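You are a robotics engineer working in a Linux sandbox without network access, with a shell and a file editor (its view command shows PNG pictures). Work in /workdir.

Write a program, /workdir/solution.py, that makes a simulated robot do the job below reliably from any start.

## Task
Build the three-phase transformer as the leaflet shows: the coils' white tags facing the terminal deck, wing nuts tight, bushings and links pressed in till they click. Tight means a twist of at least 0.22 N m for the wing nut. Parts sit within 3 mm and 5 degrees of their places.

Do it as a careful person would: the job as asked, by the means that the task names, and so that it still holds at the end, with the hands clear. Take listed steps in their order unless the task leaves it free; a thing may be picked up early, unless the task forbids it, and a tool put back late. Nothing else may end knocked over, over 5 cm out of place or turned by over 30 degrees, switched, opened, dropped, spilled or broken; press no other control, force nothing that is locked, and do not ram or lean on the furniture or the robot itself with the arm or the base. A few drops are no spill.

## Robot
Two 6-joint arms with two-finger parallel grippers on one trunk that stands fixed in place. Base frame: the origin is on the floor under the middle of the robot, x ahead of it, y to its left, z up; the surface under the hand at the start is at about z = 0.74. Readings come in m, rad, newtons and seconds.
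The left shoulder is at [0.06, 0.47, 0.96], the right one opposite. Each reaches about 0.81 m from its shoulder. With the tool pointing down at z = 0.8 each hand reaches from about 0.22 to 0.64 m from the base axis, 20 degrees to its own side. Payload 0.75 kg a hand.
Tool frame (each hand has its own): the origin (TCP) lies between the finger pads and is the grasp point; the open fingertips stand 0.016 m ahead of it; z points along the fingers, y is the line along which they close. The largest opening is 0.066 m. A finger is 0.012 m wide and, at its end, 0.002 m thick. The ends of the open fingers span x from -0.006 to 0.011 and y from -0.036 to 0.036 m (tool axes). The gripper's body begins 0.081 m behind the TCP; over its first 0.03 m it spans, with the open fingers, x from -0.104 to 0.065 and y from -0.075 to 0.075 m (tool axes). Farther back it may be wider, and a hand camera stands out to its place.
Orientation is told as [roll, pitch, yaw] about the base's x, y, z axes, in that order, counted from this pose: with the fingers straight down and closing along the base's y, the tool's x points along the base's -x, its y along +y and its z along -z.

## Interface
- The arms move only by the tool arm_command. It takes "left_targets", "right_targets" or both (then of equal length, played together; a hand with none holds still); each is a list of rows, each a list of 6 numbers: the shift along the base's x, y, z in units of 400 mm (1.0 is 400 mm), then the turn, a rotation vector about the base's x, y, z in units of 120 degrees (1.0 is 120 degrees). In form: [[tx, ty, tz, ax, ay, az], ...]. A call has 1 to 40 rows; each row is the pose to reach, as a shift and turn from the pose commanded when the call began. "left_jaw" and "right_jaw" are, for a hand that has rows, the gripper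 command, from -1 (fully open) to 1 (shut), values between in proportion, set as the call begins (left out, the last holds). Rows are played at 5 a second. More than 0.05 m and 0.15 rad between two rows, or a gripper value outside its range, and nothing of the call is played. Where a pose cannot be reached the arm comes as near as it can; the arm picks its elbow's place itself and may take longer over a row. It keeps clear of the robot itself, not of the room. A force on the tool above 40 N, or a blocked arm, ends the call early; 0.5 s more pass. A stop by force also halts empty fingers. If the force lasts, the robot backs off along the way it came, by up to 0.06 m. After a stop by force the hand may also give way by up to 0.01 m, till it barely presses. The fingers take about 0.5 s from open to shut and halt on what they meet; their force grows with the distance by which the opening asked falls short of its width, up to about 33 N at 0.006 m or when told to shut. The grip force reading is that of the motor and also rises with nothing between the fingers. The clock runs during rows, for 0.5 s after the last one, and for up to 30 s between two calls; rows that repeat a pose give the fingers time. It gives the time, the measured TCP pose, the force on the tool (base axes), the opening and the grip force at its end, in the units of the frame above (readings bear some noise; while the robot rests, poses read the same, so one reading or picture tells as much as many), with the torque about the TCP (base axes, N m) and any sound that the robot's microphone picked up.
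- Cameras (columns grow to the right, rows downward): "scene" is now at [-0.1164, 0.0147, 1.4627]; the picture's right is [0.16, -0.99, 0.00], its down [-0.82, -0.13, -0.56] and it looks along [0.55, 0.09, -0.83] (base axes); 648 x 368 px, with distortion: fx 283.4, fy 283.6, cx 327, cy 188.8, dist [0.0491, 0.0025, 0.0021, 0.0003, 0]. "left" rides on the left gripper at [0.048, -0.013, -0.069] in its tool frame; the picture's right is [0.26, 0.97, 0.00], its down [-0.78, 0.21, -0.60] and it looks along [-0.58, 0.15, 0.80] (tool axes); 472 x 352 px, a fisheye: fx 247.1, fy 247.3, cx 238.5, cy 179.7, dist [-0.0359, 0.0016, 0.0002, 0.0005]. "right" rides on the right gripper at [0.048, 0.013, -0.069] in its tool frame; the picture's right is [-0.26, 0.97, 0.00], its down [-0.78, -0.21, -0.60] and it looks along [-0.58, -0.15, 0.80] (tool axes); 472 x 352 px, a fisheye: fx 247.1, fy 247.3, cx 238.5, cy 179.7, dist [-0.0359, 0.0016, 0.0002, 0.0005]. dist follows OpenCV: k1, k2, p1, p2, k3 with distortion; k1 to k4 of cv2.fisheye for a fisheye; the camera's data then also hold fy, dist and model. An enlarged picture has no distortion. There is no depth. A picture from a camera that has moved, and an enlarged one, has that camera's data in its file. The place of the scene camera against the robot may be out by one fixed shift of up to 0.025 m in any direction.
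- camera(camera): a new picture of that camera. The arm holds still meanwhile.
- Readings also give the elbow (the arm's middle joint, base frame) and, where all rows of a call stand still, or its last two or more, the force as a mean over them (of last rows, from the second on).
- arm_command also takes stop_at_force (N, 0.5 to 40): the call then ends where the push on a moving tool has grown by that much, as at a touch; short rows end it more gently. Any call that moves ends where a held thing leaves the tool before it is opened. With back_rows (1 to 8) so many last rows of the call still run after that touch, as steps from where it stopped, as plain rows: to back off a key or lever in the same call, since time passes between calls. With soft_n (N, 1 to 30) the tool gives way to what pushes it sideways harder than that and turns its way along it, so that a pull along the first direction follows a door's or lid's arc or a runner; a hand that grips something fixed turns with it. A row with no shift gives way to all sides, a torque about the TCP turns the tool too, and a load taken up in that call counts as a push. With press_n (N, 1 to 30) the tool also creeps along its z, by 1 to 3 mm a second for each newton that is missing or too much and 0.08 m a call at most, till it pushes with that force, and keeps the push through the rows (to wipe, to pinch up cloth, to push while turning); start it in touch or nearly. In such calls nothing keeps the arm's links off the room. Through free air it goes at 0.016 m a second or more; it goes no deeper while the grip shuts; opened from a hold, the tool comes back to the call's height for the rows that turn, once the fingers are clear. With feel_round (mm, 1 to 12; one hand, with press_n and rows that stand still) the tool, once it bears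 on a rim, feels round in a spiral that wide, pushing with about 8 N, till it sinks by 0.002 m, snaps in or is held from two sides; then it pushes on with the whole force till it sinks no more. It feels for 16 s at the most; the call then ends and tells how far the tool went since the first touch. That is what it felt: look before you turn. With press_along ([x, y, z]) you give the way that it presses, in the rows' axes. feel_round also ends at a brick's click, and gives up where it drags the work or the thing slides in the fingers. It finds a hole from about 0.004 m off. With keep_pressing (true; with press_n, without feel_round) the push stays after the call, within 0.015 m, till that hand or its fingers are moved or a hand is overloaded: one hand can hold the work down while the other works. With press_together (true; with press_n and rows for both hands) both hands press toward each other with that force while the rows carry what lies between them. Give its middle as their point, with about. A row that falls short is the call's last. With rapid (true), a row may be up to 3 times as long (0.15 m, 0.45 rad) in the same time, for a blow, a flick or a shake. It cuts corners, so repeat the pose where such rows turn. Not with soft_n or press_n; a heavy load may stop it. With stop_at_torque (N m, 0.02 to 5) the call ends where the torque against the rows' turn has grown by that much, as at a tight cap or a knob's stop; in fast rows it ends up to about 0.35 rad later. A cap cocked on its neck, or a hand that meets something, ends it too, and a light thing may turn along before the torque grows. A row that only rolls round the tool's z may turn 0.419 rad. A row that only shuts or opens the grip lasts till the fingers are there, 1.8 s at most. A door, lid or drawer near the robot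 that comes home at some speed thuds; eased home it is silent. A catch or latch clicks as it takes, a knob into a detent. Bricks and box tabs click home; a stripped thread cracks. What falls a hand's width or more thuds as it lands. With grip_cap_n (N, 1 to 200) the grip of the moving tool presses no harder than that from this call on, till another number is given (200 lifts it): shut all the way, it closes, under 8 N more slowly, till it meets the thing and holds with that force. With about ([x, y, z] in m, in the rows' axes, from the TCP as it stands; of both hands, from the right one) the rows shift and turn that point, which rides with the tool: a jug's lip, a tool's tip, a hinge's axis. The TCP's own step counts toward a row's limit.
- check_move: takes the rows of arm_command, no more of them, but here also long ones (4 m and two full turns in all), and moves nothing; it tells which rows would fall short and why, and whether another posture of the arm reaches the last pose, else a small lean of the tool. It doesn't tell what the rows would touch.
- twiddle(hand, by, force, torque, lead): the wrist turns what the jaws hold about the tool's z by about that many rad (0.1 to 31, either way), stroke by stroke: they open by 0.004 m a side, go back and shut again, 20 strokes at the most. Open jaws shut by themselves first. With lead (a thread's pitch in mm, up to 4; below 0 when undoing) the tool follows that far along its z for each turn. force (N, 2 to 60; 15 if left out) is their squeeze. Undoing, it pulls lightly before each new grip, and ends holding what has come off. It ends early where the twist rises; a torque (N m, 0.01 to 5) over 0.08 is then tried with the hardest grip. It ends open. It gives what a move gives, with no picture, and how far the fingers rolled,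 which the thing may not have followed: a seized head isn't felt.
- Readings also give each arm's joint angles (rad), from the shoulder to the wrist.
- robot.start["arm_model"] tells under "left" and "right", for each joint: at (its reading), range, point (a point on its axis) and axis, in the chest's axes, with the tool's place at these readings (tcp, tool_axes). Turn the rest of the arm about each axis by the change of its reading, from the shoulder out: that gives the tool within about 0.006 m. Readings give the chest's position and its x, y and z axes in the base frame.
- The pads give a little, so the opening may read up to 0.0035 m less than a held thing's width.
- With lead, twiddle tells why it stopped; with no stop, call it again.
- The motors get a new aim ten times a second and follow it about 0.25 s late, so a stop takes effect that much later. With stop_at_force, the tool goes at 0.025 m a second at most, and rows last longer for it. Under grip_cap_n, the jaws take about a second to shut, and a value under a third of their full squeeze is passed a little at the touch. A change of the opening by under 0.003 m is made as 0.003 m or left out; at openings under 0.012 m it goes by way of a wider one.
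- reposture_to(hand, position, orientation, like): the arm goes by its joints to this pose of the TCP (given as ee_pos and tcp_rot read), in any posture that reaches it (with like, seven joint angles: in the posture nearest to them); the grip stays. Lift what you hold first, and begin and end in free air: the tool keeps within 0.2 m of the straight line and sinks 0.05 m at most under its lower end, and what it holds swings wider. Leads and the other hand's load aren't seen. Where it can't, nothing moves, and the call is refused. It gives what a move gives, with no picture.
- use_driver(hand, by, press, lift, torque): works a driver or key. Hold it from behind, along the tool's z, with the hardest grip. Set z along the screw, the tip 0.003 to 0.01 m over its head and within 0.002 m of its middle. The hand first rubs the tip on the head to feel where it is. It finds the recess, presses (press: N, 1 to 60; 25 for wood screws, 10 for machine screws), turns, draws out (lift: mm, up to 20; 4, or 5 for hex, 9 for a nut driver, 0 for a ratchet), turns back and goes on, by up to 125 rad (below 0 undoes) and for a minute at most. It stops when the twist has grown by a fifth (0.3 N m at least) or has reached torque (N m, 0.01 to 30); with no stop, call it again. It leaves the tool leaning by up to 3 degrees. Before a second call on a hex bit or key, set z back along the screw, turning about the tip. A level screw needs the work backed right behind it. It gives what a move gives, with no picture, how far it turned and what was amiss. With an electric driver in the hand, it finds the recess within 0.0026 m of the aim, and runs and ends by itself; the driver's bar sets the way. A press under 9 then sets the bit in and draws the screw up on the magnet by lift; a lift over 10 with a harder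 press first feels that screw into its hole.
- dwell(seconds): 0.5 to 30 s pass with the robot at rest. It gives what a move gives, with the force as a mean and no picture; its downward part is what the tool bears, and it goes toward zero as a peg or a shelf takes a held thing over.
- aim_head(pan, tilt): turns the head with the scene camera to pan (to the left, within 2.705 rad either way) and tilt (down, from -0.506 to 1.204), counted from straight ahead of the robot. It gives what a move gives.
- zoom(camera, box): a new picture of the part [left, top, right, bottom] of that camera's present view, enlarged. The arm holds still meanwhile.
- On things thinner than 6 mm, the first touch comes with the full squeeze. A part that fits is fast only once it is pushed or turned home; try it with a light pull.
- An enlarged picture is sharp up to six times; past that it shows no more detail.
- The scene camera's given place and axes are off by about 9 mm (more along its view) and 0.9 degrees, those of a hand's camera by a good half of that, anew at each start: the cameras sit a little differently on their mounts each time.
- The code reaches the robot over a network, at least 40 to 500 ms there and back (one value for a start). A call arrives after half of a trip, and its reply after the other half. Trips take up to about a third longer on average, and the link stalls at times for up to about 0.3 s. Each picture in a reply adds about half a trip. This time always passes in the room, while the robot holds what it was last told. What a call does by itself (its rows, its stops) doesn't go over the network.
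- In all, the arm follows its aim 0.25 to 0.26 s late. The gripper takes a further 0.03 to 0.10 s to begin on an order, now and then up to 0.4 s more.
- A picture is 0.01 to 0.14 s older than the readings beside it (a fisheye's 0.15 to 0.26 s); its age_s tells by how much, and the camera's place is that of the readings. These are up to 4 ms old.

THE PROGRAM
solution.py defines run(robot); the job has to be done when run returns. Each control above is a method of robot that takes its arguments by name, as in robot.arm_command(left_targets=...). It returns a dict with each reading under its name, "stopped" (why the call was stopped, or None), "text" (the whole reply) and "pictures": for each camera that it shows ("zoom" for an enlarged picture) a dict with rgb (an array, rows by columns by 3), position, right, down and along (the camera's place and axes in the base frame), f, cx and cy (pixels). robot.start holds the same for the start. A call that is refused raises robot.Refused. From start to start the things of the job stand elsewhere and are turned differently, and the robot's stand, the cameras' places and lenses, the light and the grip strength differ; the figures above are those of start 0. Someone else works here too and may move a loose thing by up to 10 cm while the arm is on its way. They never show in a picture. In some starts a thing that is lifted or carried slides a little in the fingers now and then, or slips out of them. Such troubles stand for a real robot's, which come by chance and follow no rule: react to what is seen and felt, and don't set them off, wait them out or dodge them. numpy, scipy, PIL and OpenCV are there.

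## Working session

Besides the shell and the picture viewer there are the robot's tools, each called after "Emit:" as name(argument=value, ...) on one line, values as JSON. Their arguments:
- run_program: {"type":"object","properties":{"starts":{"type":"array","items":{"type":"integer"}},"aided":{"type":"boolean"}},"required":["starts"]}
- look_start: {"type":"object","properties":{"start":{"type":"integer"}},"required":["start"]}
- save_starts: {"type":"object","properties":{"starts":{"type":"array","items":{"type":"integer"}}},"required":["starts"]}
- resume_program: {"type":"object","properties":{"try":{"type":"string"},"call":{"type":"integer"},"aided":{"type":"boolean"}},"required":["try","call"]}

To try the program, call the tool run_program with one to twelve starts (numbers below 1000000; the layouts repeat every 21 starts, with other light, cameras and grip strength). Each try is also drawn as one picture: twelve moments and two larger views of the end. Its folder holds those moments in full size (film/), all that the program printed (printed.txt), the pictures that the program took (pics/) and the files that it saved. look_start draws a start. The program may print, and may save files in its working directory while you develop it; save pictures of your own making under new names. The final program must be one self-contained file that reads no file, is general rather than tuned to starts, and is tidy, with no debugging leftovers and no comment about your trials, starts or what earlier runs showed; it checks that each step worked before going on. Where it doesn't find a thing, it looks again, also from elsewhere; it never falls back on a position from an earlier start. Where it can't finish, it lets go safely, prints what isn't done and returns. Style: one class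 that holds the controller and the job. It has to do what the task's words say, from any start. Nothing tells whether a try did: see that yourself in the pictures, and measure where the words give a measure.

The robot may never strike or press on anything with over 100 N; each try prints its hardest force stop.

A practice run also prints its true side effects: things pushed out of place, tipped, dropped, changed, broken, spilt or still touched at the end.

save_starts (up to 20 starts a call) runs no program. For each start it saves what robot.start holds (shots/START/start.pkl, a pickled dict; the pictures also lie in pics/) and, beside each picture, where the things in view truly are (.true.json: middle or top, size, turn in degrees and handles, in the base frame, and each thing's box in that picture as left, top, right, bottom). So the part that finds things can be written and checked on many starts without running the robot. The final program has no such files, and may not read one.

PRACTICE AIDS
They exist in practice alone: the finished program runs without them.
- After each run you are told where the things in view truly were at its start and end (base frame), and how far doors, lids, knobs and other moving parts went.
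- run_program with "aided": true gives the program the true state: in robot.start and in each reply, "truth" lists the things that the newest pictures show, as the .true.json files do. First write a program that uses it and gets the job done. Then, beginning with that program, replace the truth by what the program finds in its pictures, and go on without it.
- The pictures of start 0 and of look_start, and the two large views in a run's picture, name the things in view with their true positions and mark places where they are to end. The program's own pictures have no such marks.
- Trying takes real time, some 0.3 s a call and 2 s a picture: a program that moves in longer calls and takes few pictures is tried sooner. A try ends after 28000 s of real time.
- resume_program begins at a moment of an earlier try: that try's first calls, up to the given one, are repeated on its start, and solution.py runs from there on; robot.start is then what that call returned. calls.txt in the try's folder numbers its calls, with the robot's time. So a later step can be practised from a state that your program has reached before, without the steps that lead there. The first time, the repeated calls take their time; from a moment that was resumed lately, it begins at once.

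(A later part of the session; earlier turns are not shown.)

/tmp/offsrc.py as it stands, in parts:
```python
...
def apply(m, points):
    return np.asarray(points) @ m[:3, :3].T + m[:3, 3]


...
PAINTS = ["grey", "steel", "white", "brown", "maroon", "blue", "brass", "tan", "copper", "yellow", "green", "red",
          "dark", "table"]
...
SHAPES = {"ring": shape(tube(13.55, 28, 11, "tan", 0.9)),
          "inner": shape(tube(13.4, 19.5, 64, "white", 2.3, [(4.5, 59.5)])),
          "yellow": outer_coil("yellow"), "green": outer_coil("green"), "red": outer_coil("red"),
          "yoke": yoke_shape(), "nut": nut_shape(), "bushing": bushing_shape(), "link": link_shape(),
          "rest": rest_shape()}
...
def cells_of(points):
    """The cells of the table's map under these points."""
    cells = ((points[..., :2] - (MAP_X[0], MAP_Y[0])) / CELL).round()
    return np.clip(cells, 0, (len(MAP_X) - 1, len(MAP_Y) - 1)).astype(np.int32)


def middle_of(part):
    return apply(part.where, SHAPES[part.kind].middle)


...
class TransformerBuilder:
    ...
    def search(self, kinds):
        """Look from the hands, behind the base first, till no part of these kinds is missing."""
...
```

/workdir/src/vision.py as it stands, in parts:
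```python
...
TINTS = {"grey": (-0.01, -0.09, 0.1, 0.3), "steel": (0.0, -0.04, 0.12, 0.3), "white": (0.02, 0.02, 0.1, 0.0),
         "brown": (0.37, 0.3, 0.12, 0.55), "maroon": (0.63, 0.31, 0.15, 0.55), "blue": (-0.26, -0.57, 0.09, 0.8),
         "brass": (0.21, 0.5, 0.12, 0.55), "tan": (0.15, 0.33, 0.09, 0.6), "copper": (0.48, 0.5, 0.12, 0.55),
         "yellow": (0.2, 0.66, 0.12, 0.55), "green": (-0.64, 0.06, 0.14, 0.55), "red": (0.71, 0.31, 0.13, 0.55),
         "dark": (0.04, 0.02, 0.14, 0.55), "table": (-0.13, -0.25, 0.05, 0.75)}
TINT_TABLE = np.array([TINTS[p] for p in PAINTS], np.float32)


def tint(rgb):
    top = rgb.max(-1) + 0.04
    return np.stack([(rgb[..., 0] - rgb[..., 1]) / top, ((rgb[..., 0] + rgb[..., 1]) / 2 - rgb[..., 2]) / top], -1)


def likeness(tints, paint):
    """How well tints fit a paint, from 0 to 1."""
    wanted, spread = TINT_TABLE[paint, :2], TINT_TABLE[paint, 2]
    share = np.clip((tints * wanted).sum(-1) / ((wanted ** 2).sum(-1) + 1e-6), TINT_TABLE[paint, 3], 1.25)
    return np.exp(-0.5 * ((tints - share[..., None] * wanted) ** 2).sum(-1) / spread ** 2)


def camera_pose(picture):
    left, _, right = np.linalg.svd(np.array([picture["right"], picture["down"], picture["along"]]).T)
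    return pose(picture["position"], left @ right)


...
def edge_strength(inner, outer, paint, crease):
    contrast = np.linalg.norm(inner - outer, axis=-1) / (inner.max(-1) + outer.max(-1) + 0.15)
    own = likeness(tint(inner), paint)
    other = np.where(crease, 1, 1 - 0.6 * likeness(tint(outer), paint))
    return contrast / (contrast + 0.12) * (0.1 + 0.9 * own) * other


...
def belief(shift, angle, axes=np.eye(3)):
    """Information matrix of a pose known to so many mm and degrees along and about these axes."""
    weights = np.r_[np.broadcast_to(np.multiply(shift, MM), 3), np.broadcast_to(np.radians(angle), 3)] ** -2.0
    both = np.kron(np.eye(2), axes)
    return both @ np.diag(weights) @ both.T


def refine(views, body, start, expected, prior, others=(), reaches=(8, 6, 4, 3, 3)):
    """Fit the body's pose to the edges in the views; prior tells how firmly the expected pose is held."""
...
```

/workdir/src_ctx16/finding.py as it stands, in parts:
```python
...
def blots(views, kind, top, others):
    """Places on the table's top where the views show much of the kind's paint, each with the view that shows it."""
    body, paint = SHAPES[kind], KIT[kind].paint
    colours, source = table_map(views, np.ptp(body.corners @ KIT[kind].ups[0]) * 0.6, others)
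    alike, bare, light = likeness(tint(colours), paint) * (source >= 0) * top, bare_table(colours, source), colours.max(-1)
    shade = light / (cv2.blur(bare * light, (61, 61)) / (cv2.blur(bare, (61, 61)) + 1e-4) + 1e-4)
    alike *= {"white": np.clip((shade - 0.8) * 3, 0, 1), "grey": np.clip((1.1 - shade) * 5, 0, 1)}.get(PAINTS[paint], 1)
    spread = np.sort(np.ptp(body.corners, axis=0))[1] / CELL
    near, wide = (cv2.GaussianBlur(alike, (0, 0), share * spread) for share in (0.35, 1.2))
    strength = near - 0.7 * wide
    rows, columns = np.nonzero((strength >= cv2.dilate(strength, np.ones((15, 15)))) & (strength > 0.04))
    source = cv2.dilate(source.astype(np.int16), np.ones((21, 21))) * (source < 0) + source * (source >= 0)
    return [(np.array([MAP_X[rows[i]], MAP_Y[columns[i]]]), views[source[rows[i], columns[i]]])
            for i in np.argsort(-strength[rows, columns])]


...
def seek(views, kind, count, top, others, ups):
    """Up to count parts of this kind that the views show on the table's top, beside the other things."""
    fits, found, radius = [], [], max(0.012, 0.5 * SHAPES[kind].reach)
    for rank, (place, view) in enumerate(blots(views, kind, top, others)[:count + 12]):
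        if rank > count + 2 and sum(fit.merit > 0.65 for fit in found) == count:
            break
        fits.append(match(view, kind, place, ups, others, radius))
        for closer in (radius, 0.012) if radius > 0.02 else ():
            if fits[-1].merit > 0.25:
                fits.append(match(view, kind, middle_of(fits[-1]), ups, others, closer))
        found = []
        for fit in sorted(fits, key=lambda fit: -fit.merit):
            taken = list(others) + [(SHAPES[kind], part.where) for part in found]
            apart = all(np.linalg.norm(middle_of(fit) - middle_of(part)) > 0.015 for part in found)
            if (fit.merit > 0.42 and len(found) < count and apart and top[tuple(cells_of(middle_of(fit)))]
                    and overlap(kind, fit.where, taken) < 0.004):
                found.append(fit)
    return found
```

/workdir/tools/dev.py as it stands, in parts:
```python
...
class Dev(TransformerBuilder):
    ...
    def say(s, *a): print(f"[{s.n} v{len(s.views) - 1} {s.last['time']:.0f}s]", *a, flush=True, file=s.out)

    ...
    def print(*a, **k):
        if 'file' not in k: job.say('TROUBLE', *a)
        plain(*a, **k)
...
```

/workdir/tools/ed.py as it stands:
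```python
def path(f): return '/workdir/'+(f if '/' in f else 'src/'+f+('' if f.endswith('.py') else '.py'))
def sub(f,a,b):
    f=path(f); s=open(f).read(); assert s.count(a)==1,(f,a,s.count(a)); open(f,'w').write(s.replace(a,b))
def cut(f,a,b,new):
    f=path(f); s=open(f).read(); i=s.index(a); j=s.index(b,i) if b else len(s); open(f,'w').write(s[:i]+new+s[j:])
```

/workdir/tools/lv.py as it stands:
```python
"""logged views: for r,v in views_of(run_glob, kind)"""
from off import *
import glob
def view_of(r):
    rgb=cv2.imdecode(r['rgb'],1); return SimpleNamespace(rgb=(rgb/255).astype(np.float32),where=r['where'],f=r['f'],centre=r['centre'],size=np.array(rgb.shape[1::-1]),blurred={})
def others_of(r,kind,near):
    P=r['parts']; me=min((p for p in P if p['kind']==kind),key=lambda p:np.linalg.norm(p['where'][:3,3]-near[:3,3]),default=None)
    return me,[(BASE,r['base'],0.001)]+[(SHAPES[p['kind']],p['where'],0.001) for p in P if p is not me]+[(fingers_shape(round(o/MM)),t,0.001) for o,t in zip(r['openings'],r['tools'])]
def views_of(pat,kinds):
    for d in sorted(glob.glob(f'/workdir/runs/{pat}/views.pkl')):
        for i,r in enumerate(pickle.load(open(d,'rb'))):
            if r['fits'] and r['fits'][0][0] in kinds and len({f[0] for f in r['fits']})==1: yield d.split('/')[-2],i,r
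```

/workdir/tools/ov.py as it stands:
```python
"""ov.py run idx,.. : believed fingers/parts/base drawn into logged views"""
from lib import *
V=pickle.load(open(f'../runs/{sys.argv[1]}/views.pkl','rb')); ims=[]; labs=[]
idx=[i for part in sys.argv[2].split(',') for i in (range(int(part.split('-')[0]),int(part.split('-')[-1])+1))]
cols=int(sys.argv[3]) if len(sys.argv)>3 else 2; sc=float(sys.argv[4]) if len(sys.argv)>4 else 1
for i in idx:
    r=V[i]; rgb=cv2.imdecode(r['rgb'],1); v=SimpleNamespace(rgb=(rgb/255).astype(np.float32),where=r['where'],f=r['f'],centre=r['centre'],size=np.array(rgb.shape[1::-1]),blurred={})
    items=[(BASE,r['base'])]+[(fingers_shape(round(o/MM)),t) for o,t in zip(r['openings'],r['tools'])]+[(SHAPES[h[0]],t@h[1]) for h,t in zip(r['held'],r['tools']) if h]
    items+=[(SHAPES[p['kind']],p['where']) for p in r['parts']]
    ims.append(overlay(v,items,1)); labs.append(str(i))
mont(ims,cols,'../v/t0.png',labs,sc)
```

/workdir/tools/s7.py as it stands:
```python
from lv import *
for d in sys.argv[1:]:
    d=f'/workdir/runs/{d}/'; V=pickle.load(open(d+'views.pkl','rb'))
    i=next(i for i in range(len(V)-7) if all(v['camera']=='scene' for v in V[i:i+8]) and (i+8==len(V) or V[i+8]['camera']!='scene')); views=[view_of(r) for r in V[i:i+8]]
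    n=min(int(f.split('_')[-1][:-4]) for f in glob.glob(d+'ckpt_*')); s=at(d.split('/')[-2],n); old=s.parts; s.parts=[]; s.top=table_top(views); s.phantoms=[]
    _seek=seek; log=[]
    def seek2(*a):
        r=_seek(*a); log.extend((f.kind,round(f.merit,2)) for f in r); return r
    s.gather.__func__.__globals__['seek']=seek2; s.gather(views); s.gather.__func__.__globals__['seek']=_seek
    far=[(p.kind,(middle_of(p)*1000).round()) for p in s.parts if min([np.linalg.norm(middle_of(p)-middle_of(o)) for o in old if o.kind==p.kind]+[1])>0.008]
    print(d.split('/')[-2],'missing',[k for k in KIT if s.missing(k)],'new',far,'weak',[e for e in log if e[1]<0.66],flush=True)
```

```bash
cd /workdir/tools && cat dev.py | cut -c1-170 | head -120; cat > s15.py <<'E'
from lv import *
for pat in ('036_start39','038_start60'):
    ims=[];lab=[]
    for d,i,r in views_of(pat,['ring','bushing','nut','yellow']):
        if r['camera']!='scene':
            print(d,i,r['camera'],r['fits'][0][0],round(max(f[2] for f in r['fits']),2),end='; ')
    print()
E
python s15.py 2>&1 | sed 's/03[68]_start[0-9]* //g' | cut -c1-2500
```

```text
# ================================================================ DEV ONLY
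import pickle, time, os
np.set_printoptions(suppress=True, linewidth=200, precision=2)


_refine = refine


def refine(views, body, *a, **k):
    r = _refine(views, body, *a, **k)
    for v in views:
        if hasattr(v, 'fits') and len(v.fits) < 80:
            v.fits.append(([n for n, b in SHAPES.items() if b is body] + ['base' if body is BASE else 'x'])[0:1] + [r.where, r.score, r.support])
    return r


class Dev(TransformerBuilder):
    def __init__(s, robot):
        s.out = open('say.txt', 'w'); s.n = 0; s.log = []; s.views = []; s.last = robot.start; s.t0 = time.time()
        if 'left_ee_pos' in robot.start: super().__init__(robot)
        else: s.robot, s.troubles, s.last = robot, (RuntimeError, robot.Refused), dict(time=0)

    def call(s, name, **k):
        r = super().call(name, **k); s.n += 1
        if 'left_ee_pos' in r: s.last = r
        if 'truth' in r: s.truth = r['truth']
        extra = [l for l in r['text'].split('\n') if not l.startswith(('left', 'right', 'time', 'chest', 'head', 'stops so far')) and name not in ('zoom', 'camera')]
        if extra or r.get('stopped'): s.say('   robot:', name, extra, r.get('stopped') or '')
        s.log.append(dict(n=s.n, name=name, args=k, motors=[a.motors for a in s.arms], reply={a: b for a, b in r.items() if a not in ('pictures', 'text', 'truth')}))
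        return r

    def say(s, *a): print(f"[{s.n} v{len(s.views) - 1} {s.last['time']:.0f}s]", *a, flush=True, file=s.out)

    def glide(s, arm, goal, *a, **k):
        ok = super().glide(arm, goal, *a, **k); m = offset(s.tool(arm), goal, goal[:3, 3]) * 1000
        s.say('     glide', ok, 'err', m[:3].round(1), m[3:].round(), 'F', arm.force.round(), 'w', round(arm.opening * 1000, 1)); return ok

    def travel(s, *a, **k):
        ok = super().travel(*a, **k)
        if not ok: s.say('  travel failed')
        return ok

    def sight_part(s, arm, part, *a):
        r = super().sight_part(arm, part, *a); m = offset(r.where, part.where, middle_of(part))
        s.say('   part', part.kind, f'{r.score:.2f}/{r.count}', (m[:3] * 1000).round(1), np.degrees(m[3:]).round(1)); return r

    def sight_load(s, arm, *a):
        g = arm.grip; ok = super().sight_load(arm, *a); m = offset(arm.grip, g, apply(g, SHAPES[arm.held.kind].middle))
        s.say('   load', ok, round(max(f[2] for f in s.views[-1]['fits']), 2), len(s.views[-1]['fits']), (m[:3] * 1000).round(1), np.degrees(m[3:]).round(1)); return ok

    def sight_seat(s, arm, place):
        b = super().sight_seat(arm, place); f = s.views[-1]['fits'][-1]; m = offset(f[1], s.base, apply(s.base @ place.where, (0, 0, place.mouth)))
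        s.say('   seat', f'{f[2]:.2f}/{f[3]:.0f}', (m[:3] * 1000).round(1), np.degrees(m[3:]).round(1)); return b

    def press(s, arm, goal, forces, *a, **k):
        s.say('    press from', round(s.height(arm, goal) * 1000, 1)); s.ref = goal
        w = super().press(arm, goal, forces, *a, **k); s.say('    press', w, 'to', round(s.height(arm, goal) * 1000, 1)); return w

    def follow(s, arm, path, press=0.0, **k):
        r = super().follow(arm, path, press=press, **k)
        if getattr(s, 'raking', None):
            goal = chain(arm.hand, path[-1])[0]; tip = apply(goal @ arm.grip, RAKE_TIP); m = offset(s.tool(arm), goal, tip) * 1000
            s.say('       rake', (apply(inverse(s.base), tip) * 1000).round(), 'err', m[:3].round(1), m[3:].round(), 'F', arm.force.round(), 'w', round(arm.opening * 1000
            if len(path) in (2, 3) and s.n % 2: s.peek(tip, 0.08); s.hand_view(arm, tip + 0.05 * CUBE)
        if press > 0.9 and k.get('rest') or len(path) == 3 and k.get('rest') == 0 and k.get('touching') and hasattr(s, 'ref') and s.n % 4 == 0:
            m = offset(s.tool(arm), s.ref, s.ref[:3, 3]) * 1000; s.say('       push', press, m[:3].round(1), m[3:].round(), 'F', arm.force.round(), 'w', round(arm.opening
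        return r

    def rake(s, m):
        s.checkpoint(); s.say('  RAKE', m.part.kind, f'{m.cost:.1f}', (middle_of(m.part) * 1000).round(), desc(m.take), desc(m.take @ m.hold), (m.stroke * 1000).round());
        try: super().rake(m)
        finally: s.raking = None

    def lower(s, arm):
        s.say('TROUBLE lower'); super().lower(arm)

    def put_away(s, arm):
        s.say('  put away, strength', round(arm.strength, 1)); super().put_away(arm)

    def carry_out(s, m, place=None):
        s.checkpoint()
        if m.stroke is not None:
            s.say('MOVE', m.part.kind, m.arm.hand, 'slide', m.way, f'{m.cost:.1f}', (middle_of(m.part) * 1000).round(), desc(m.take), (m.stroke * 1000).round(), f'w{m.wid
            return super().carry_out(m, place)
        s.say('MOVE', m.part.kind, m.arm.hand, 'rough' if m.grip is None else f'seat d{m.release.gap*1000:.0f} L{m.release.lean}' if m.release else 'relay', f'{m.cost:.1f
        return super().carry_out(m, place)

    def set_jaws(s, arm, opening):
        super().set_jaws(arm, opening)
        if opening == 0: s.say('     shut w', round(arm.opening * 1000, 1), 'g', s.last[arm.hand + '_gripper_force'], 'T', arm.torque)

    def best_stroke(s, *a):
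        s.checkpoint('nut on'); r = super().best_stroke(*a); s.say('   sweep', r[0].hand, round(np.degrees(r[1][0] - r[1][-1])), [desc(r[2][i]) for i in (0, len(r[2]) // 

    def sight_nut(s, arm, nut, pivot):
        ok = super().sight_nut(arm, nut, pivot); s.say('    nut', ok, round(max(f[2] for f in s.views[-1]['fits']), 2), 'yaw', round(np.degrees(np.arctan2(nut.where[1, 0]

    def stroke(s, arm, tools, pivot, low):
        n = s.n; s.twists = []; r = super().stroke(arm, tools, pivot, low)
        s.say('    stroke', len(tools) * 6 - 6, 'tight', r, 'twists', np.array(list(dict.fromkeys(np.round(s.twists, 2)))), 'calls', s.n - n, 'dz', round(s.height(arm, to

    def twist(s, *a):
        t = super().twist(*a); s.twists.append(t); return t

    def true_of(s, kind, near):
        T = [t for t in getattr(s, 'truth', []) if dict(green='green outer', yellow='yellow outer', red='red outer').get(kind, kind) in t['name'] and np.linalg.norm(np.ar
        return [('TRUE', [round(c * 1000) for c in t['centre']], t['yaw'], t.get('tilt')) for t in T]

    def inspect(s, place, part=None):
        ok = super().inspect(place, part); home = s.base @ place.where; p = [p for p in s.parts if p.perch is place]
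        m = offset(p[-1].where, home, middle_of(p[-1])) if p else np.zeros(6)
        s.say('INSPECT', place.kind, ok, round(max(f[2] for f in s.views[-1]['fits']), 2), (m[:3] * 1000).round(1), np.degrees(m[3:]).round(1), s.true_of(place.kind, appl

    def look_round(s, arm, part):
        s.say('TROUBLE look round', part.kind); super().look_round(arm, part)

    def survey(s):
        super().survey(); s.say('SURVEY missing', [k for k in KIT if s.missing(k)])
26 right bushing 0.69; 27 right bushing 0.68; 28 right bushing 0.63; 29 right bushing 0.64; 30 right bushing 0.67; 31 right bushing 0.62; 32 right bushing 0.42; 33 right bushing 0.52; 35 right bushing 0.66; 42 right bushing 0.67; 53 right bushing 0.61; 54 right bushing 0.43; 55 right bushing 0.49; 56 right ring 0.44; 57 right ring 0.42; 66 right ring 0.06; 67 right ring 0.34; 76 right ring 0.59; 77 right ring 0.83; 78 right ring 0.86; 79 right ring 0.8; 82 left ring 0.67; 83 left ring 0.86; 84 left ring 0.79; 85 left ring 0.89; 86 left ring 0.88; 89 left ring 0.93; 90 left ring 0.96; 91 left ring 0.91; 92 left ring 0.89; 93 left ring 0.83; 94 right ring 0.69; 95 right ring 0.75; 96 right ring 0.86; 97 right ring 0.91; 98 right ring 0.86; 100 right ring 0.89; 143 left yellow 0.72; 144 left yellow 0.67; 145 left yellow 0.64; 154 left yellow 0.74; 155 left yellow 0.62; 156 left yellow 0.3; 165 left yellow 0.72; 166 left yellow 0.68; 167 left yellow 0.61; 168 left yellow 0.58; 169 left yellow 0.65; 170 left yellow 0.69; 171 left yellow 0.65; 172 left yellow 0.64; 173 left yellow 0.65; 174 left yellow 0.69; 208 right nut 0.46; 209 right nut 0.46; 210 right nut 0.47; 211 right nut 0.74; 213 right nut 0.79; 214 right nut 0.71; 215 right nut 0.9; 216 right nut 0.85; 217 right nut 0.68; 218 right nut 0.89; 219 right nut 0.74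; 220 right nut 0.87; 221 right nut 0.77; 222 right nut 0.86; 223 right nut 0.81; 224 right nut 0.86; 225 right nut 0.86; 226 right nut 0.47; 227 right nut 0.88; 228 right nut 0.68; 229 right nut 0.84; 230 right nut 0.77; 231 right nut 0.84; 232 right nut 0.74; 233 right nut 0.86; 234 right nut 0.85; 235 right nut 0.71; 236 right nut 0.83; 237 right nut 0.69; 238 right nut 0.81; 239 right nut 0.81; 240 right nut 0.76; 241 right nut 0.86; 242 right nut 0.79; 244 right nut 0.73; 245 right nut 0.71; 246 right nut 0.69; 247 right nut 0.5; 248 right nut 0.65; 249 right nut 0.83; 250 right nut 0.78; 251 right nut 0.77; 252 right nut 0.73; 262 right nut 0.27; 263 right nut 0.41; 272 right nut 0.3; 273 right nut 0.47; 283 right nut 0.85; 284 right nut 0.88; 285 right nut 0.84; 286 right nut 0.89; 287 right nut 0.6; 288 right nut 0.86; 289 right nut 0.86; 290 right nut 0.81; 291 right nut 0.81; 292 right nut 0.8; 293 right nut 0.81; 294 right nut 0.83; 295 right nut 0.86; 296 right nut 0.85; 297 right nut 0.8; 298 right nut 0.8; 299 right nut 0.84; 300 right nut 0.82; 301 right nut 0.84; 303 right bushing 0.7; 304 right bushing 0.66; 305 right bushing 0.
26 right bushing 0.72; 27 right bushing 0.56; 28 right bushing 0.57; 29 right bushing 0.57; 30 right bushing 0.66; 31 right bushing 0.7; 32 right bushing 0.66; 33 right bushing 0.47; 35 right bushing 0.65; 40 right bushing 0.62; 44 right bushing 0.44; 59 right bushing 0.54; 66 right bushing 0.67; 77 right bushing 0.63; 82 right bushing 0.57; 93 right bushing 0.61; 94 right bushing 0.44; 95 right bushing 0.68; 96 right ring 0.82; 97 right ring 0.77; 98 right ring 0.69; 99 right ring 0.71; 101 right ring 0.73; 104 left ring 0.7; 105 left ring 0.75; 106 left ring 0.85; 107 left ring 0.72; 108 left ring 0.74; 111 left ring 0.9; 112 left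 ring 0.9; 113 left ring 0.92; 114 left ring 0.91; 115 left ring 0.89; 116 right ring 0.87; 117 right ring 0.91; 118 right ring 0.84; 119 right ring 0.89; 120 right ring 0.91; 165 left yellow 0.78; 166 left yellow 0.7; 167 left yellow 0.68; 168 left yellow 0.66; 169 left yellow 0.73; 170 left yellow 0.71; 171 left yellow 0.7; 172 left yellow 0.64; 173 left yellow 0.67; 174 left yellow 0.68; 232 right nut 0.56; 233 right nut 0.58; 234 right nut 0.63; 235 right nut 0.78; 237 right nut 0.78; 238 right nut 0.8; 239 right nut 0.87; 240 right nut 0.83; 241 right nut 0.74; 242 right nut 0.75; 243 right nut 0.87; 244 right nut 0.77; 245 right nut 0.86; 246 right nut 0.73; 247 right nut 0.89; 248 right nut 0.92; 249 right nut 0.73; 250 right nut 0.77; 251 right nut 0.82; 252 right nut 0.91; 253 right nut 0.69; 254 right nut 0.89; 255 right nut 0.84; 256 right nut 0.86; 257 right nut 0.85; 258 right nut 0.76; 259 right nut 0.91; 260 right nut 0.74; 261 right nut 0.86; 262 right nut 0.87; 263 right nut 0.71; 264 right nut 0.88; 265 right nut 0.72; 266 right nut 0.83; 267 right nut 0.7; 268 right nut 0.82; 269 right nut 0.85; 271 right nut 0.77; 272 right nut 0.73; 273 right nut 0.65; 274 right nut 0.57; 275 right nut 0.58; 276 right nut 0.84; 277 right nut 0.82; 278 right nut 0.83; 279 right nut 0.8; 290 right nut 0.74; 291 right nut 0.87; 292 right nut 0.75; 293 right nut 0.82; 294 right nut 0.83; 295 right nut 0.81; 296 right nut 0.82; 297 right nut 0.8; 298 right nut 0.81; 299 right nut 0.81; 300 right nut 0.84; 301 right nut 0.8; 302 right nut 0.78; 303 right nut 0.82; 305 right bushing 0.7; 306 right bushing 0.59; 307 right bushing 0.55; 308 right bushing 0.5; 311 right bushing 0.62; 312 right bushing 0.51; 313 right bushing 0.54; 314 right bushing 0.48; 317 right bushing 0.64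; 318 right bushing 0.59; 319 right bushing 0.58; 320 right
```

```bash
cd /workdir/tools && python ov.py 036_start39 56,57,66,67,76,262 3 0.6 2>&1 | tail -3; grep -n "v5[5-9] \|v6[0-9] \|v7[0-6] " ../runs/036_start39/say.txt | grep -v glide | cut -c1-170 | head -30
```

```text
70:[144 v55 304s]    part bushing 0.49/145 [ 3.1 -2.4  0.1] [0.3 0.  2.7]
71:[144 v55 304s] MOVE ring right seat d15 L0 3.7 [396.  20. 746.] h0t54 h0t55 [573. -81. 789.] w56 a0 M9.7/12.2
72:[148 v56 322s]    part ring 0.39/80 [-3.1  2.1 -0.2] [ 0.2  1.4 -0. ]
73:[148 v56 322s] TROUBLE look round ring
74:[149 v57 322s] TROUBLE ring: the part is not where it was thought to be
76:[161 v65 336s] SURVEY missing []
77:[161 v65 336s] MOVE ring right seat d15 L0 4.0 [396.  20. 746.] h-0t44 h0t45 [573. -81. 789.] w56 a0 M9.8/12.2
78:[165 v66 353s]    part ring 0.06/85 [1.1 5.2 0.3] [ 0.1 -0.  -0. ]
79:[165 v66 353s] TROUBLE look round ring
80:[166 v67 353s] TROUBLE ring: the part is not where it was thought to be
82:[178 v75 367s] SURVEY missing []
83:[178 v75 367s] MOVE ring right seat d30 L0 4.6 [414.  76. 746.] h90t25F h75t25F [573. -81. 804.] w56 a0 M10.7/12.2
84:[181 v76 380s]    part ring 0.57/104 [-0.  -0.5  0.4] [ 0.1 -0.2  0. ]
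```

View /workdir/v/t0.png

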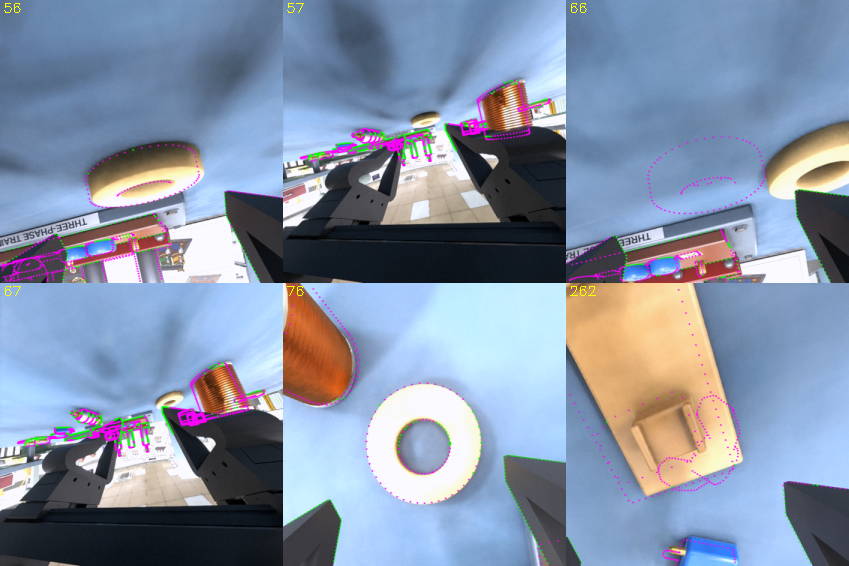

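```bash
cd /workdir/tools && cat > e_.py <<'E'
from ed import *
sub('vision','''TINT_TABLE = np.array([TINTS[p] for p in PAINTS], np.float32)
''','''TINT_TABLE = np.array([TINTS[p] for p in PAINTS], np.float32)
PALE = np.isin(PAINTS, ("white", "tan", "brass"))
''')
sub('vision','''def camera_pose(picture):''','''def resemblance(rgb, paint):
    """How well colours fit a paint, from 0 to 1, given that glare bleaches a pale one."""
    return np.maximum(likeness(tint(rgb), paint), 0.7 * PALE[paint] * (rgb[..., :2].min(-1) > 0.85))


def camera_pose(picture):''')
sub('vision','''    own = likeness(tint(inner), paint)
''','')
sub('vision','(0.1 + 0.9 * own) * other','(0.1 + 0.9 * resemblance(inner, paint)) * other')
sub('finding','likeness(tint(colours), paint) * (source >= 0) * top, bare','resemblance(colours, paint) * (source >= 0) * top, bare')
sub('finding','np.clip((1.1 - shade) * 5, 0, 1)','np.clip((1.1 - shade) * 5, 0.4, 1)')
sub('finding','''    fits, found, radius = [], [], max(0.012, 0.5 * SHAPES[kind].reach)
''','''    fits, found, radius = [], [], max(0.012, 0.5 * SHAPES[kind].reach)
    inland = cv2.erode(top, np.ones((11, 11)), borderType=cv2.BORDER_CONSTANT, borderValue=0)
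''')
sub('finding','top[tuple(cells_of(middle_of(fit)))]','inland[tuple(cells_of(middle_of(fit)))]')
E
python e_.py && cat > s15.py <<'E'
from lv import *
G=globals(); P0=PALE.copy()
for pat in sys.argv[1:]:
    out=[]
    for d,i,r in views_of(pat,['ring','bushing','nut','rest']):
        if r['camera']=='scene' or len(out)>70: continue
        kind,where,score,_=max(r['fits'],key=lambda f:f[2]); v=view_of(r); me,oth=others_of(r,kind,where); res=[]
        for p in (P0*False,P0):
            G['PALE']=p; res.append(refine([v],SHAPES[kind],where,where,belief(3,3),oth,(6,4,3,3)))
        out.append((i,kind,res[0].score,res[1].score,np.linalg.norm(apply(res[0].where-res[1].where,SHAPES[kind].middle))*1000))
    print(pat,'changed:',*[f'{i}{k[0]} {a:.2f}>{b:.2f} d{m:.1f};' for i,k,a,b,m in out if abs(a-b)>0.05 or m>0.3])
E
python s15.py 036_start39 038_start60 038_start103 2>&1 | cut -c1-1200; python s7.py 038_start95 036_start39 038_start60 2>&1 | cut -c1-400
```

```text
036_start39 changed:
038_start60 changed:
038_start103 changed:
038_start95 missing [] new [('yoke', array([ 319., -287.,  751.]))] weak [('rest', np.float64(0.5)), ('nut', np.float64(0.51)), ('rest', np.float64(0.5)), ('nut', np.float64(0.51))]
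036_start39 missing [] new [] weak [('ring', np.float64(0.64)), ('rest', np.float64(0.56)), ('rest', np.float64(0.56))]
038_start60 missing [] new [] weak [('green', np.float64(0.65)), ('ring', np.float64(0.62)), ('rest', np.float64(0.54)), ('rest', np.float64(0.54))]
```

```bash
cd /workdir/tools && sed -i 's/G=globals()/G=refine.__globals__/' s15.py && python s15.py 036_start39 038_start60 038_start103 2>&1 | cut -c1-1200
```

```text
036_start39 changed: 56r 0.49>0.77 d0.2; 57r 0.50>0.77 d1.2; 67r 0.36>0.57 d2.9; 76r 0.57>0.83 d0.0; 77r 0.81>0.88 d0.1; 78r 0.86>0.92 d0.0; 79r 0.80>0.87 d0.0; 82r 0.64>0.88 d0.0; 83r 0.86>0.95 d0.0; 84r 0.80>0.92 d0.0; 93r 0.83>0.94 d0.1; 94r 0.62>0.83 d0.4; 95r 0.76>0.93 d0.0; 96r 0.86>0.93 d0.0; 208n 0.45>0.73 d0.5; 209n 0.48>0.71 d0.7; 210n 0.47>0.66 d1.1; 226n 0.48>0.51 d0.4; 238n 0.81>0.90 d0.0;
038_start60 changed: 33b 0.48>0.55 d0.1; 118r 0.84>0.93 d0.0; 232n 0.56>0.71 d0.9; 233n 0.57>0.70 d1.0; 234n 0.63>0.68 d0.1;
038_start103 changed: 26b 0.60>0.63 d0.4; 27b 0.53>0.56 d0.5; 82b 0.57>0.61 d1.2; 83b 0.55>0.59 d0.4; 133b 0.56>0.60 d0.5; 134b 0.56>0.60 d0.4; 155b 0.49>0.46 d0.4; 289b 0.60>0.65 d0.1;
```

```bash
cd /workdir/tools && cat > s16.py <<'E'
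import glob,re
import numpy as np
rows=[]
for f in sorted(glob.glob('/workdir/runs/0[23][0-9]_start*/say.txt')):
    if int(f.split('/')[-2][:3])<25: continue
    L=open(f).read().split('\n'); mv=None
    for i,l in enumerate(L):
        if 'MOVE' in l or 'put away' in l: mv=l; loads=0
        if mv and (' relay ' in mv or ' rough ' in mv or 'put away' in mv) and ' load ' in l:
            loads+=1
            if loads==(1 if 'put away' in mv else 2) and 'glide' in L[i+1] and 'glide' in L[i+2]:
                e=[float(x) for x in re.search(r'err \[(.*?)\]',L[i+2]).group(1).split()]; F=re.search(r'F \[(.*?)\]',L[i+2]).group(1)
                nxt=next((x for x in L[i+3:i+7] if ' part ' in x),'')
                rows.append((e[2],f.split('/')[-2],mv.split('] ',1)[1][:34],F,nxt.split('part')[-1][:60]))
rows.sort(key=lambda r:-r[0]); print(len(rows),np.percentile([r[0] for r in rows],[5,50,90]))
for r in rows[:10]: print(*r)
E
python s16.py | cut -c1-200; grep -n "def height" -A6 ../src/mounting.py
```

```text
293 [-0.8  0.8  2.2]
97.8 038_start95   put away, strength 12.2  0. -1. -3.  green 0.05/262 [-13.8  -9.6   0.6] [-155.8  -90.     0.2]
19.4 026_start0 MOVE red left rough 3.9 [639.  16. -3.  4. 30.  red 0.32/198 [-1.   3.6  1.6] [ -11.6   28.1 -171.2]
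11.4 038_start95 MOVE ring left relay 5.3 [541. 216 -2.  7. 15.  ring 0.27/81 [ 1.7 -4.2  3. ] [-1.8 -0.4 -0. ]
7.1 032_start10 MOVE green left relay 6.8 [677. 25 -4. 10.  9.  green 0.55/236 [ 0.6  1.6 -3.2] [0.1 0.4 3.7]
5.8 037_start61 MOVE red left rough 0.8 [604. 195. -1.  0.  7.  red 0.76/223 [ 0.3  4.4 -0.4] [-11.9  -0.9  -4.6]
5.5 027_start6 MOVE yoke left rough 0.8 [397. 299 -5.  4.  4.  yoke 0.90/151 [-0.9 -0.6 -0.7] [0.2 0.3 0. ]
3.6 033_start15 MOVE inner left relay 5.1 [544. 20 -1.  3. -1.  inner 0.87/139 [ 2.1 -3.1 -1.3] [0.1 0.1 0. ]
3.1 029_start6   put away, strength 12.2 -5.  2. -0.  yoke 0.70/198 [-0.6 -2.1  0.1] [-0.2  0.3  1.5]
2.9 027_start6 MOVE link right relay 5.2 [ 558. - -0. -0.  2.  link 0.69/119 [ 1.1 -0.3 -2.9] [-0.4 -0.9 -0.9]
2.9 034_start0 MOVE bushing right relay 8.0 [ 315 -2. -2. 13.  bushing 0.64/256 [-1.8  3.8  0.1] [ 0.7 -1.3  0. ]
10:    def height(self, arm, goal):
11-        return self.tool(arm)[2, 3] - goal[2, 3]
12-
13-    def clicked(self, heard):
14-        """Whether, after so many sounds, something has snapped home and not popped out again."""
15-        since = "".join(self.sounds[heard:]).split("pop")[-1]
16-        return "snap" in since or "click" in since
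```

```bash
cd /workdir && cat src/raking.py; grep -n "RAKE\|TROUBLE\|MOVE\|SURVEY" runs/038_start95/say.txt | cut -c1-170 | head -70
```

```text
    # ------------------------------------------------------------ raking parts out from behind the base

    def behind_base(self, part):
        x, y, _ = apply(inverse(self.base), middle_of(part))
        return 0.03 < x < 0.14 and abs(y) < 0.13

    def rake_room(self, arm, hold, tool, things):
        """How clear of these things the hand stays, with a bushing held at this pose for a rake that may graze them."""
        load = np.vstack([apply(hold, skin_of("bushing", 0.004)) + 0.005 * tool[2, :3], GULLET])
        cost = awkwardness(arm.hand, tool)
        if np.isinf(cost):
            return -np.inf
        return min(self.room(arm, solve_arm(arm.hand, tool), 0.024, things, 0.01, load)) - 0.001 * cost

    def wriggle(self, arm, hold, tool, rate, enough, swing, stray=0.0):
        """Turn the tool a little about the rake's tip, and shift it, as long as that is rated better but not enough."""
        q, best = solve_arm(arm.hand, tool), rate(tool)
        for change in self.random.normal(0, [stray, stray, 0] + 3 * [swing], (30, 6)) * self.random.uniform(0.4, 1.8, (30, 1)):
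            moved = nudged(best[1], change, apply(best[1] @ hold, RAKE_TIP))
            if best[0] < enough and np.abs(solve_arm(arm.hand, moved) - q).max() < 7 * swing:
                best = max(best, rate(moved), key=lambda rated: rated[0])
        return best

    def rake_step(self, arm, hold, tool, things, enough):
        """The room and the pose of the tool, turned about the rake's tip if it has not room enough."""
        return self.wriggle(arm, hold, tool, lambda moved: (self.rake_room(arm, hold, moved, things), moved), enough, 0.033)

    def rake_exit(self, arm, hold, tool, things):
        """Tool poses that raise the rake from here into free air; None if there is no such way."""
        tools = [tool]
        while len(tools) < 24:
            room, tool = self.rake_step(arm, hold, pose(0.007 * Z) @ tools[-1], things, 0.008 if len(tools) > 4 else 0.002)
            tools.append(tool)
            if room < SNUG or room > 0.007 and len(tools) > 5:
                break
        return np.array(tools) if room > 0.002 else None

    @staticmethod
    def rake_setter(part, ahead, hold):
        """A function that lowers tool poses till the rake hooks the part well, or lies on it or on the table.

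        It also tells how far the rake would have to rise from there to pass over the part as it moves ahead.
        """
        frame = inverse(pose((*middle_of(part)[:2], TABLE), np.column_stack([ahead, np.cross(Z, ahead), Z])))

        def cells(points):
            return tuple(np.clip(np.moveaxis(points, -1, 0)[:2] / MM + 100, 0, 199).astype(int))

        relief, surface = np.zeros((200, 200)), apply(frame @ part.where, skin_of(part.kind, 0.001))
        np.maximum.at(relief, cells(surface), surface[:, 2])
        floor = cv2.dilate(relief, np.ones((5, 5)))
        ridge = cv2.erode(np.maximum.accumulate(relief[::-1])[::-1], np.ones((1, 7)))

        def lowered(tools):
            rakes = frame @ tools @ hold
            points = skin_of("bushing", 0.003) @ np.swapaxes(rakes[..., :3, :3], -1, -2) + rakes[..., None, :3, 3]
            depth = (ridge[cells(points)] - points[..., 2]).max(-1)
            drop = np.minimum((points[..., 2] - floor[cells(points)]).min(-1), 0.014 - depth)
            return pose(np.multiply.outer(-drop, Z)) @ tools, depth + drop

        return lowered

    def rake_offers(self, arm, hold, part, ahead, things):
        """Some tool poses from which the rake takes the part along, each with its merit: room and depth of the hook.

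        The rake's tip goes into a bore that is open at the top, else anywhere round the part.
        """
        lowered = self.rake_setter(part, ahead, hold)
        spread = 0.0 if open_topped(part) else SHAPES[part.kind].reach + 0.008

        def rate(tool):
            tool, depth = lowered(tool)
            if depth < HOOK:
                return -np.inf, tool
            return min(self.rake_room(arm, hold, tool, things), 0.003) - 0.4 * (0.014 - depth), tool

        yaw, tilt, roll = self.random.uniform((-np.pi, 0, -np.pi), (np.pi, 1.2, np.pi), (90000, 3)).T
        tips = middle_of(part) + self.random.uniform(-spread, spread, (len(yaw), 3)) * [1, 1, 0]
        tools = pose(tips, aimed(yaw, tilt) @ spin(2, roll)) @ pose(-RAKE_TIP) @ inverse(hold)
        tools, depths = lowered(tools[np.isfinite(awkwardness(arm.hand, tools, 0.1))][:4000])
        offers = [rate(tool) for tool in tools[(depths > HOOK) & np.isfinite(awkwardness(arm.hand, tools))][:1200]]
        for swing, count in ((0.14, 24), (0.12, 18), (0.08, 14), (0.05, 12), (0.025, 10)):
            unlike = []
            for _, tool in sorted(offers, key=lambda offer: -offer[0]):
                if len(unlike) < count and all(np.abs(tool - other).max() > 0.1 + swing for other in unlike):
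                    unlike.append(tool)
            offers = [self.wriggle(arm, hold, tool, rate, 0.0025, swing, swing * spread) for tool in unlike]
        return [offer for offer in offers if offer[0] > SNUG - 0.002]

    def plan_rake(self, part, things, hands):
        """The best stroke that moves the part along behind the base, by any of these arms with these holds; or None."""
        moves, middle = [], middle_of(part)
        for (arm, hold), side in product(hands, (1, -1)):
            if side == SIDE[arm.hand] and side * middle[1] < -0.005:
                continue
            ahead = side * self.base[:3, 1]
            length = np.clip(0.17 + (self.base[:3, 3] - middle) @ ahead, 0.02, 0.16)
            shifts = pose(np.arange(0, length, 0.006)[:, None] * ahead)
            free = self.table_room(part, shifts @ part.where, things[len(self.fixtures) + 1:]) > 0.002
            rooms = [things + [(SHAPES[part.kind], shift @ part.where)] for shift in shifts]
            for merit, take in self.rake_offers(arm, hold, part, ahead, rooms[0]):
                path, least = [take], self.rake_room(arm, hold, take, rooms[0])
                while len(path) < len(shifts) and free[len(path)]:
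                    room, tool = self.rake_step(arm, hold, shifts[1] @ path[-1], rooms[len(path)], min(least, 0.001))
                    if room < SNUG:
                        break
                    least, path = min(least, room), path + [tool]
                stroke = shifts[len(path) - 1, :3, 3]
                gain = abs(middle[1] + stroke[1]) - abs(middle[1])
                cost = 5.5 - 15 * gain - 300 * min(least, merit, 0.002) + 0.3 * (hold[0, 2] < 0)
                if gain > 0.017 and all(cost < move.cost for move in moves):
                    entry, leaving = (self.rake_exit(arm, hold, path[i], rooms[i]) for i in (0, len(path) - 1))
                    if entry is not None and leaving is not None:
                        moves.append(SimpleNamespace(cost=cost, part=part, arm=arm, take=take, grip=None, width=0.024,
                                                     release=None, way="rake", hold=hold, stroke=stroke,
                                                     entry=entry[::-1], path=np.array(path), leaving=leaving))
        return moves[-1] if moves else None

    def fetch_rake(self, arm, hold):
        """Take a bushing into this hand so that it sits as the hold says; returns the move that would put it back."""
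        others = np.abs(grips_of("bushing").tools @ hold - pose()).max((1, 2)) > 1e-6
        for _ in range(6):
            self.level_parts()
            stop = self.station("bushing", pose((0.4, -0.25 * SIDE[arm.hand], 0.95), spin(0, np.pi)),
                                release=SimpleNamespace(cost=0.0))
            stop.costs += 20 * others
            stop.costs[[other is not arm for other in self.arms]] = np.inf
            stop.least = stop.costs.min(1)
            move = min(filter(None, (self.plan(part, [stop]) for part in self.loose("bushing"))),
                       key=lambda move: move.cost, default=None)
            require(move, "there is no bushing to rake with")
            self.make_room(move.arm)
            if move.release is None:
                self.carry_out(move)
            elif self.pick(move):
                move.end, move.put = move.part.where, move.part.where @ inverse(arm.grip)
                return move
        raise RuntimeError("no bushing could be taken to rake with")

    def rake(self, move):
        """Bring the rake down into the part or beyond it, draw it along and raise it again."""
        arm, part = move.arm, move.part
        top = apply(part.where, SHAPES[part.kind].corners)[:, 2].max()
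        above = max(sum(apply(tool @ move.hold, skin_of("bushing"))[:, 2].min() > top + 0.002 for tool in move.entry), 1)
        require(self.travel(arm, solve_arm(arm.hand, move.entry[0]), 0.008), "no way to the part")
        self.follow(arm, list(solve_arm(arm.hand, move.entry[:above])))
        if self.height(arm, move.entry[above - 1]) > 0.005:
            return self.hoist(arm, 0.03)
        found = self.sight_part(arm, part, 0.008)
        change = (middle_of(found) - middle_of(part)) * [1, 1, 0]
        shift = pose(change * (found.score > 0.5 and found.support > 25 and np.linalg.norm(change) < 0.008))
        self.settle(arm, shift @ move.entry[above - 1], 0.0012)
        shift[2, 3] = -0.0025 * (top < TABLE + 0.03)
        for leg in [*move.entry[above:, None], *np.split(move.path, np.arange(1, len(move.path), 3))]:
            stopped = self.follow(arm, list(solve_arm(arm.hand, shift @ leg)))
            if stopped or arm.force[2] > 9 or np.linalg.norm((self.tool(arm) - shift @ leg[-1])[:3, 3]) > 0.016:
                return self.hoist(arm, 0.045)
        self.follow(arm, list(solve_arm(arm.hand, shift @ move.leaving)))

    def rake_out(self, move):
        """Draw a part out from behind the base with a bushing for a rake, and put the bushing back."""
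        arm, kind, place = move.arm, move.part.kind, middle_of(move.part)
        part, back, stroke = move.part, self.fetch_rake(arm, move.hold), np.zeros(3)
        for _ in range(8):
            self.forget(part)
            self.look_down(arm, place + stroke / 2, (0.07, 0.08 + abs(stroke[1]) / 2, 0.03))
            if self.missing(kind):
                self.survey()
            require(not self.missing(kind), "the part is not where it was thought to be")
            self.level_parts()
            part = min(self.loose(kind), key=lambda other: np.linalg.norm(middle_of(other) - place))
            require(self.sight_load(arm), "the rake does not sit right in the fingers")
            move = self.behind_base(part) and self.plan_rake(part, self.things(part), 2 * [(arm, arm.grip)])
            if not move:
                break
            self.rake(move)
            place, stroke = middle_of(part), move.stroke
        self.set_down(back)
1:[58 v25 112s] SURVEY missing []
2:[58 v25 112s] MOVE nut left slide rake 4.7 [623.  45. 748.] h-54t40F [ -1. 126.   0.] w24
3:[58 v25 112s] MOVE bushing right relay 9.2 [ 497. -428.  753.] h-4t6 h-90t5 [ 300. -193.  753.] w26 a0 M7.6/12.2
25:[88 v35 201s]   RAKE nut 4.7 [619.  49. 748.] h-55t39F h-114t32F [ -1. 120.   0.]
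33:[95 v37 232s]   RAKE nut 4.6 [621.  48. 748.] h-55t41F h-109t38F [ -1. 120.   0.]
51:[113 v44 272s]   RAKE nut 4.6 [620.  48. 748.] h-64t48F h-105t48F [ -1. 120.   0.]
76:[134 v49 322s]   RAKE nut 4.1 [620.  70. 748.] h-67t39F h-114t42F [ -1. 108.   0.]
93:[157 v58 368s]   RAKE nut 4.3 [621.  76. 748.] h-70t42F h-114t44F [ -1. 102.   0.]
114:[182 v67 420s]   RAKE nut 6.0 [622.  77. 748.] h-47t35F h-107t23F [-0. 42.  0.]
131:[195 v70 466s]   RAKE nut 4.3 [622.  77. 748.] h-53t33F h-123t30F [ -1. 102.   0.]
147:[216 v80 520s] SURVEY missing ['nut']
148:[216 v80 520s] TROUBLE nut: the part is not where it was thought to be
156:[234 v90 547s] SURVEY missing ['nut']
158:[237 v91 562s] MOVE nut left slide rake 4.1 [624.  74. 748.] h-57t36F [ -1. 102.   0.] w24
166:[258 v103 631s] SURVEY missing ['nut']
167:[258 v103 631s] TROUBLE nut: the part is not where it was thought to be
175:[276 v113 658s] SURVEY missing ['nut']
177:[279 v114 673s] MOVE nut left slide rake 4.0 [621.  74. 748.] h-59t33F [ -1. 102.   0.] w24
186:[293 v119 736s]   RAKE nut 4.1 [623.  75. 748.] h-58t37F h-114t39F [ -1. 102.   0.]
207:[318 v128 786s]   RAKE nut 4.5 [620. 131. 748.] h-77t36F h-15t13 [-1. 48.  0.]
231:[348 v139 848s] MOVE ring left seat d15 L0 3.9 [274. 190. 746.] h-150t45 h1t45 [572.  28. 789.] w56 a0 M7.1/12.2
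247:[371 v145 908s] MOVE ring left seat d0 L0 2.6 [702. 361. 746.] h30t35 h-74t35 [571.  96. 774.] w56 a0 M10.5/12.2
266:[394 v152 950s] MOVE ring left relay 5.3 [541. 216. 746.] h-91t46 h-90t45 [ 320. -180.  740.] w56 a0 M9.2/12.2
279:[410 v157 978s] TROUBLE look round ring
280:[411 v158 978s] MOVE ring right seat d0 L0 2.7 [ 336. -357.  746.] h-75t45 h76t45 [573. -40. 774.] w56 a0 M6.2/12.2
282:[415 v159 994s] TROUBLE look round ring
283:[416 v160 994s] TROUBLE ring: the part is not where it was thought to be
286:[428 v169 1002s] SURVEY missing []
287:[428 v169 1002s] MOVE ring right seat d0 L0 2.7 [ 329. -186.  746.] h165t54 h76t55 [573. -40. 774.] w56 a0 M8.5/12.2
289:[431 v170 1013s] TROUBLE look round ring
290:[432 v171 1013s] TROUBLE ring: the part is not where it was thought to be
293:[444 v180 1024s] SURVEY missing []
294:[444 v180 1024s] MOVE ring right seat d0 L0 2.7 [ 329. -186.  746.] h-179t34 h76t35 [573. -40. 774.] w56 a0 M8.2/12.2
296:[447 v181 1034s] TROUBLE look round ring
297:[448 v182 1034s] TROUBLE ring: the part is not where it was thought to be
300:[460 v191 1045s] SURVEY missing ['ring']
302:[502 v209 1145s] SURVEY missing ['ring']
304:[522 v215 1207s] MOVE ring right seat d15 L0 3.4 [ 324. -170.  746.] h-135t35F h61t35F [573. -40. 789.] w56 a0 M8.9/12.2
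306:[525 v216 1212s] MOVE ring right seat d0 L0 2.7 [ 324. -183.  752.] h123t42F h76t45F [573. -40. 774.] w56 a0 M7.0/12.2
308:[528 v217 1219s] TROUBLE look round ring
309:[529 v218 1219s] TROUBLE ring: the part is not where it was thought to be
312:[541 v227 1228s] SURVEY missing ['ring']
315:[561 v233 1290s] MOVE inner left seat d0 L0 2.7 [417. 498. 772.] h-165t45F h-14t45F [572.  28. 785.] w39 a0 M9.1/12.2
336:[589 v239 1343s] MOVE inner left seat d0 L0 2.5 [354. 106. 772.] h180t35 h-44t35 [571.  96. 785.] w39 a0 M10.3/12.2
353:[610 v246 1383s] MOVE inner right seat d0 L0 2.7 [344.  -9. 772.] h150t45F h16t45F [573. -40. 785.] w39 a0 M11.0/12.2
381:[644 v255 1443s] TROUBLE inner: the part does not sit right
383:[653 v264 1443s] SURVEY missing ['inner', 'ring']
385:[695 v282 1555s] SURVEY missing ['inner', 'ring']
387:[728 v292 1662s] TROUBLE inner: no part is within reach
390:[740 v301 1669s] SURVEY missing ['inner', 'ring']
392:[773 v311 1768s] MOVE inner right slide tow -17.9 [587.  -7. 772.] h72t45 [ -36. -135.    0.] w38
394:[777 v312 1809s] MOVE inner right slide tow -17.7 [594. -15. 772.] h56t36 [-106. -106.    0.] w38
396:[780 v313 1842s] MOVE inner right rough 6.3 [599.   0. 772.] h75t74 h105t74 [340. -20. 740.] w35 a12 M11.9/12.2
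398:[783 v314 1879s] TROUBLE look round inner
399:[784 v315 1879s] TROUBLE inner: the part is not where it was thought to be
402:[796 v324 1892s] SURVEY missing ['inner', 'ring']
404:[838 v342 1999s] SURVEY missing ['inner', 'ring']
406:[871 v352 2105s] TROUBLE inner: no part is within reach
409:[883 v361 2111s] SURVEY missing ['inner', 'ring']
412:[916 v371 2220s] MOVE green left seat d0 L0 4.0 [589. 418. 768.] h104t35F h-74t35F [572.  28. 785.] w58 a0 M11.6/12.2
450:[952 v381 2263s] TROUBLE green: the hand did not rise
455:[952 v381 2263s] TROUBLE lower
459:[967 v390 2280s] SURVEY missing ['inner', 'ring']
461:[1000 v400 2382s] MOVE green left seat d0 L0 4.2 [571.  28. 813.] h11t65F h1t65F [572.  28. 785.] w58 a0 M12.5/12.2
472:[1014 v404 2412s] TROUBLE green: the part does not sit right
474:[1023 v413 2412s] SURVEY missing ['inner', 'ring']
476:[1056 v423 2516s] MOVE green left seat d30 L0 5.9 [572.  27. 813.] h-74t35 h-44t35 [572.  28. 815.] w58 a0 M12.6/12.2
489:[1066 v426 2532s] TROUBLE green: the hand did not rise
497:[1070 v428 2542s] TROUBLE look round green
500:[1081 v437 2557s] SURVEY missing ['inner', 'ring']
```

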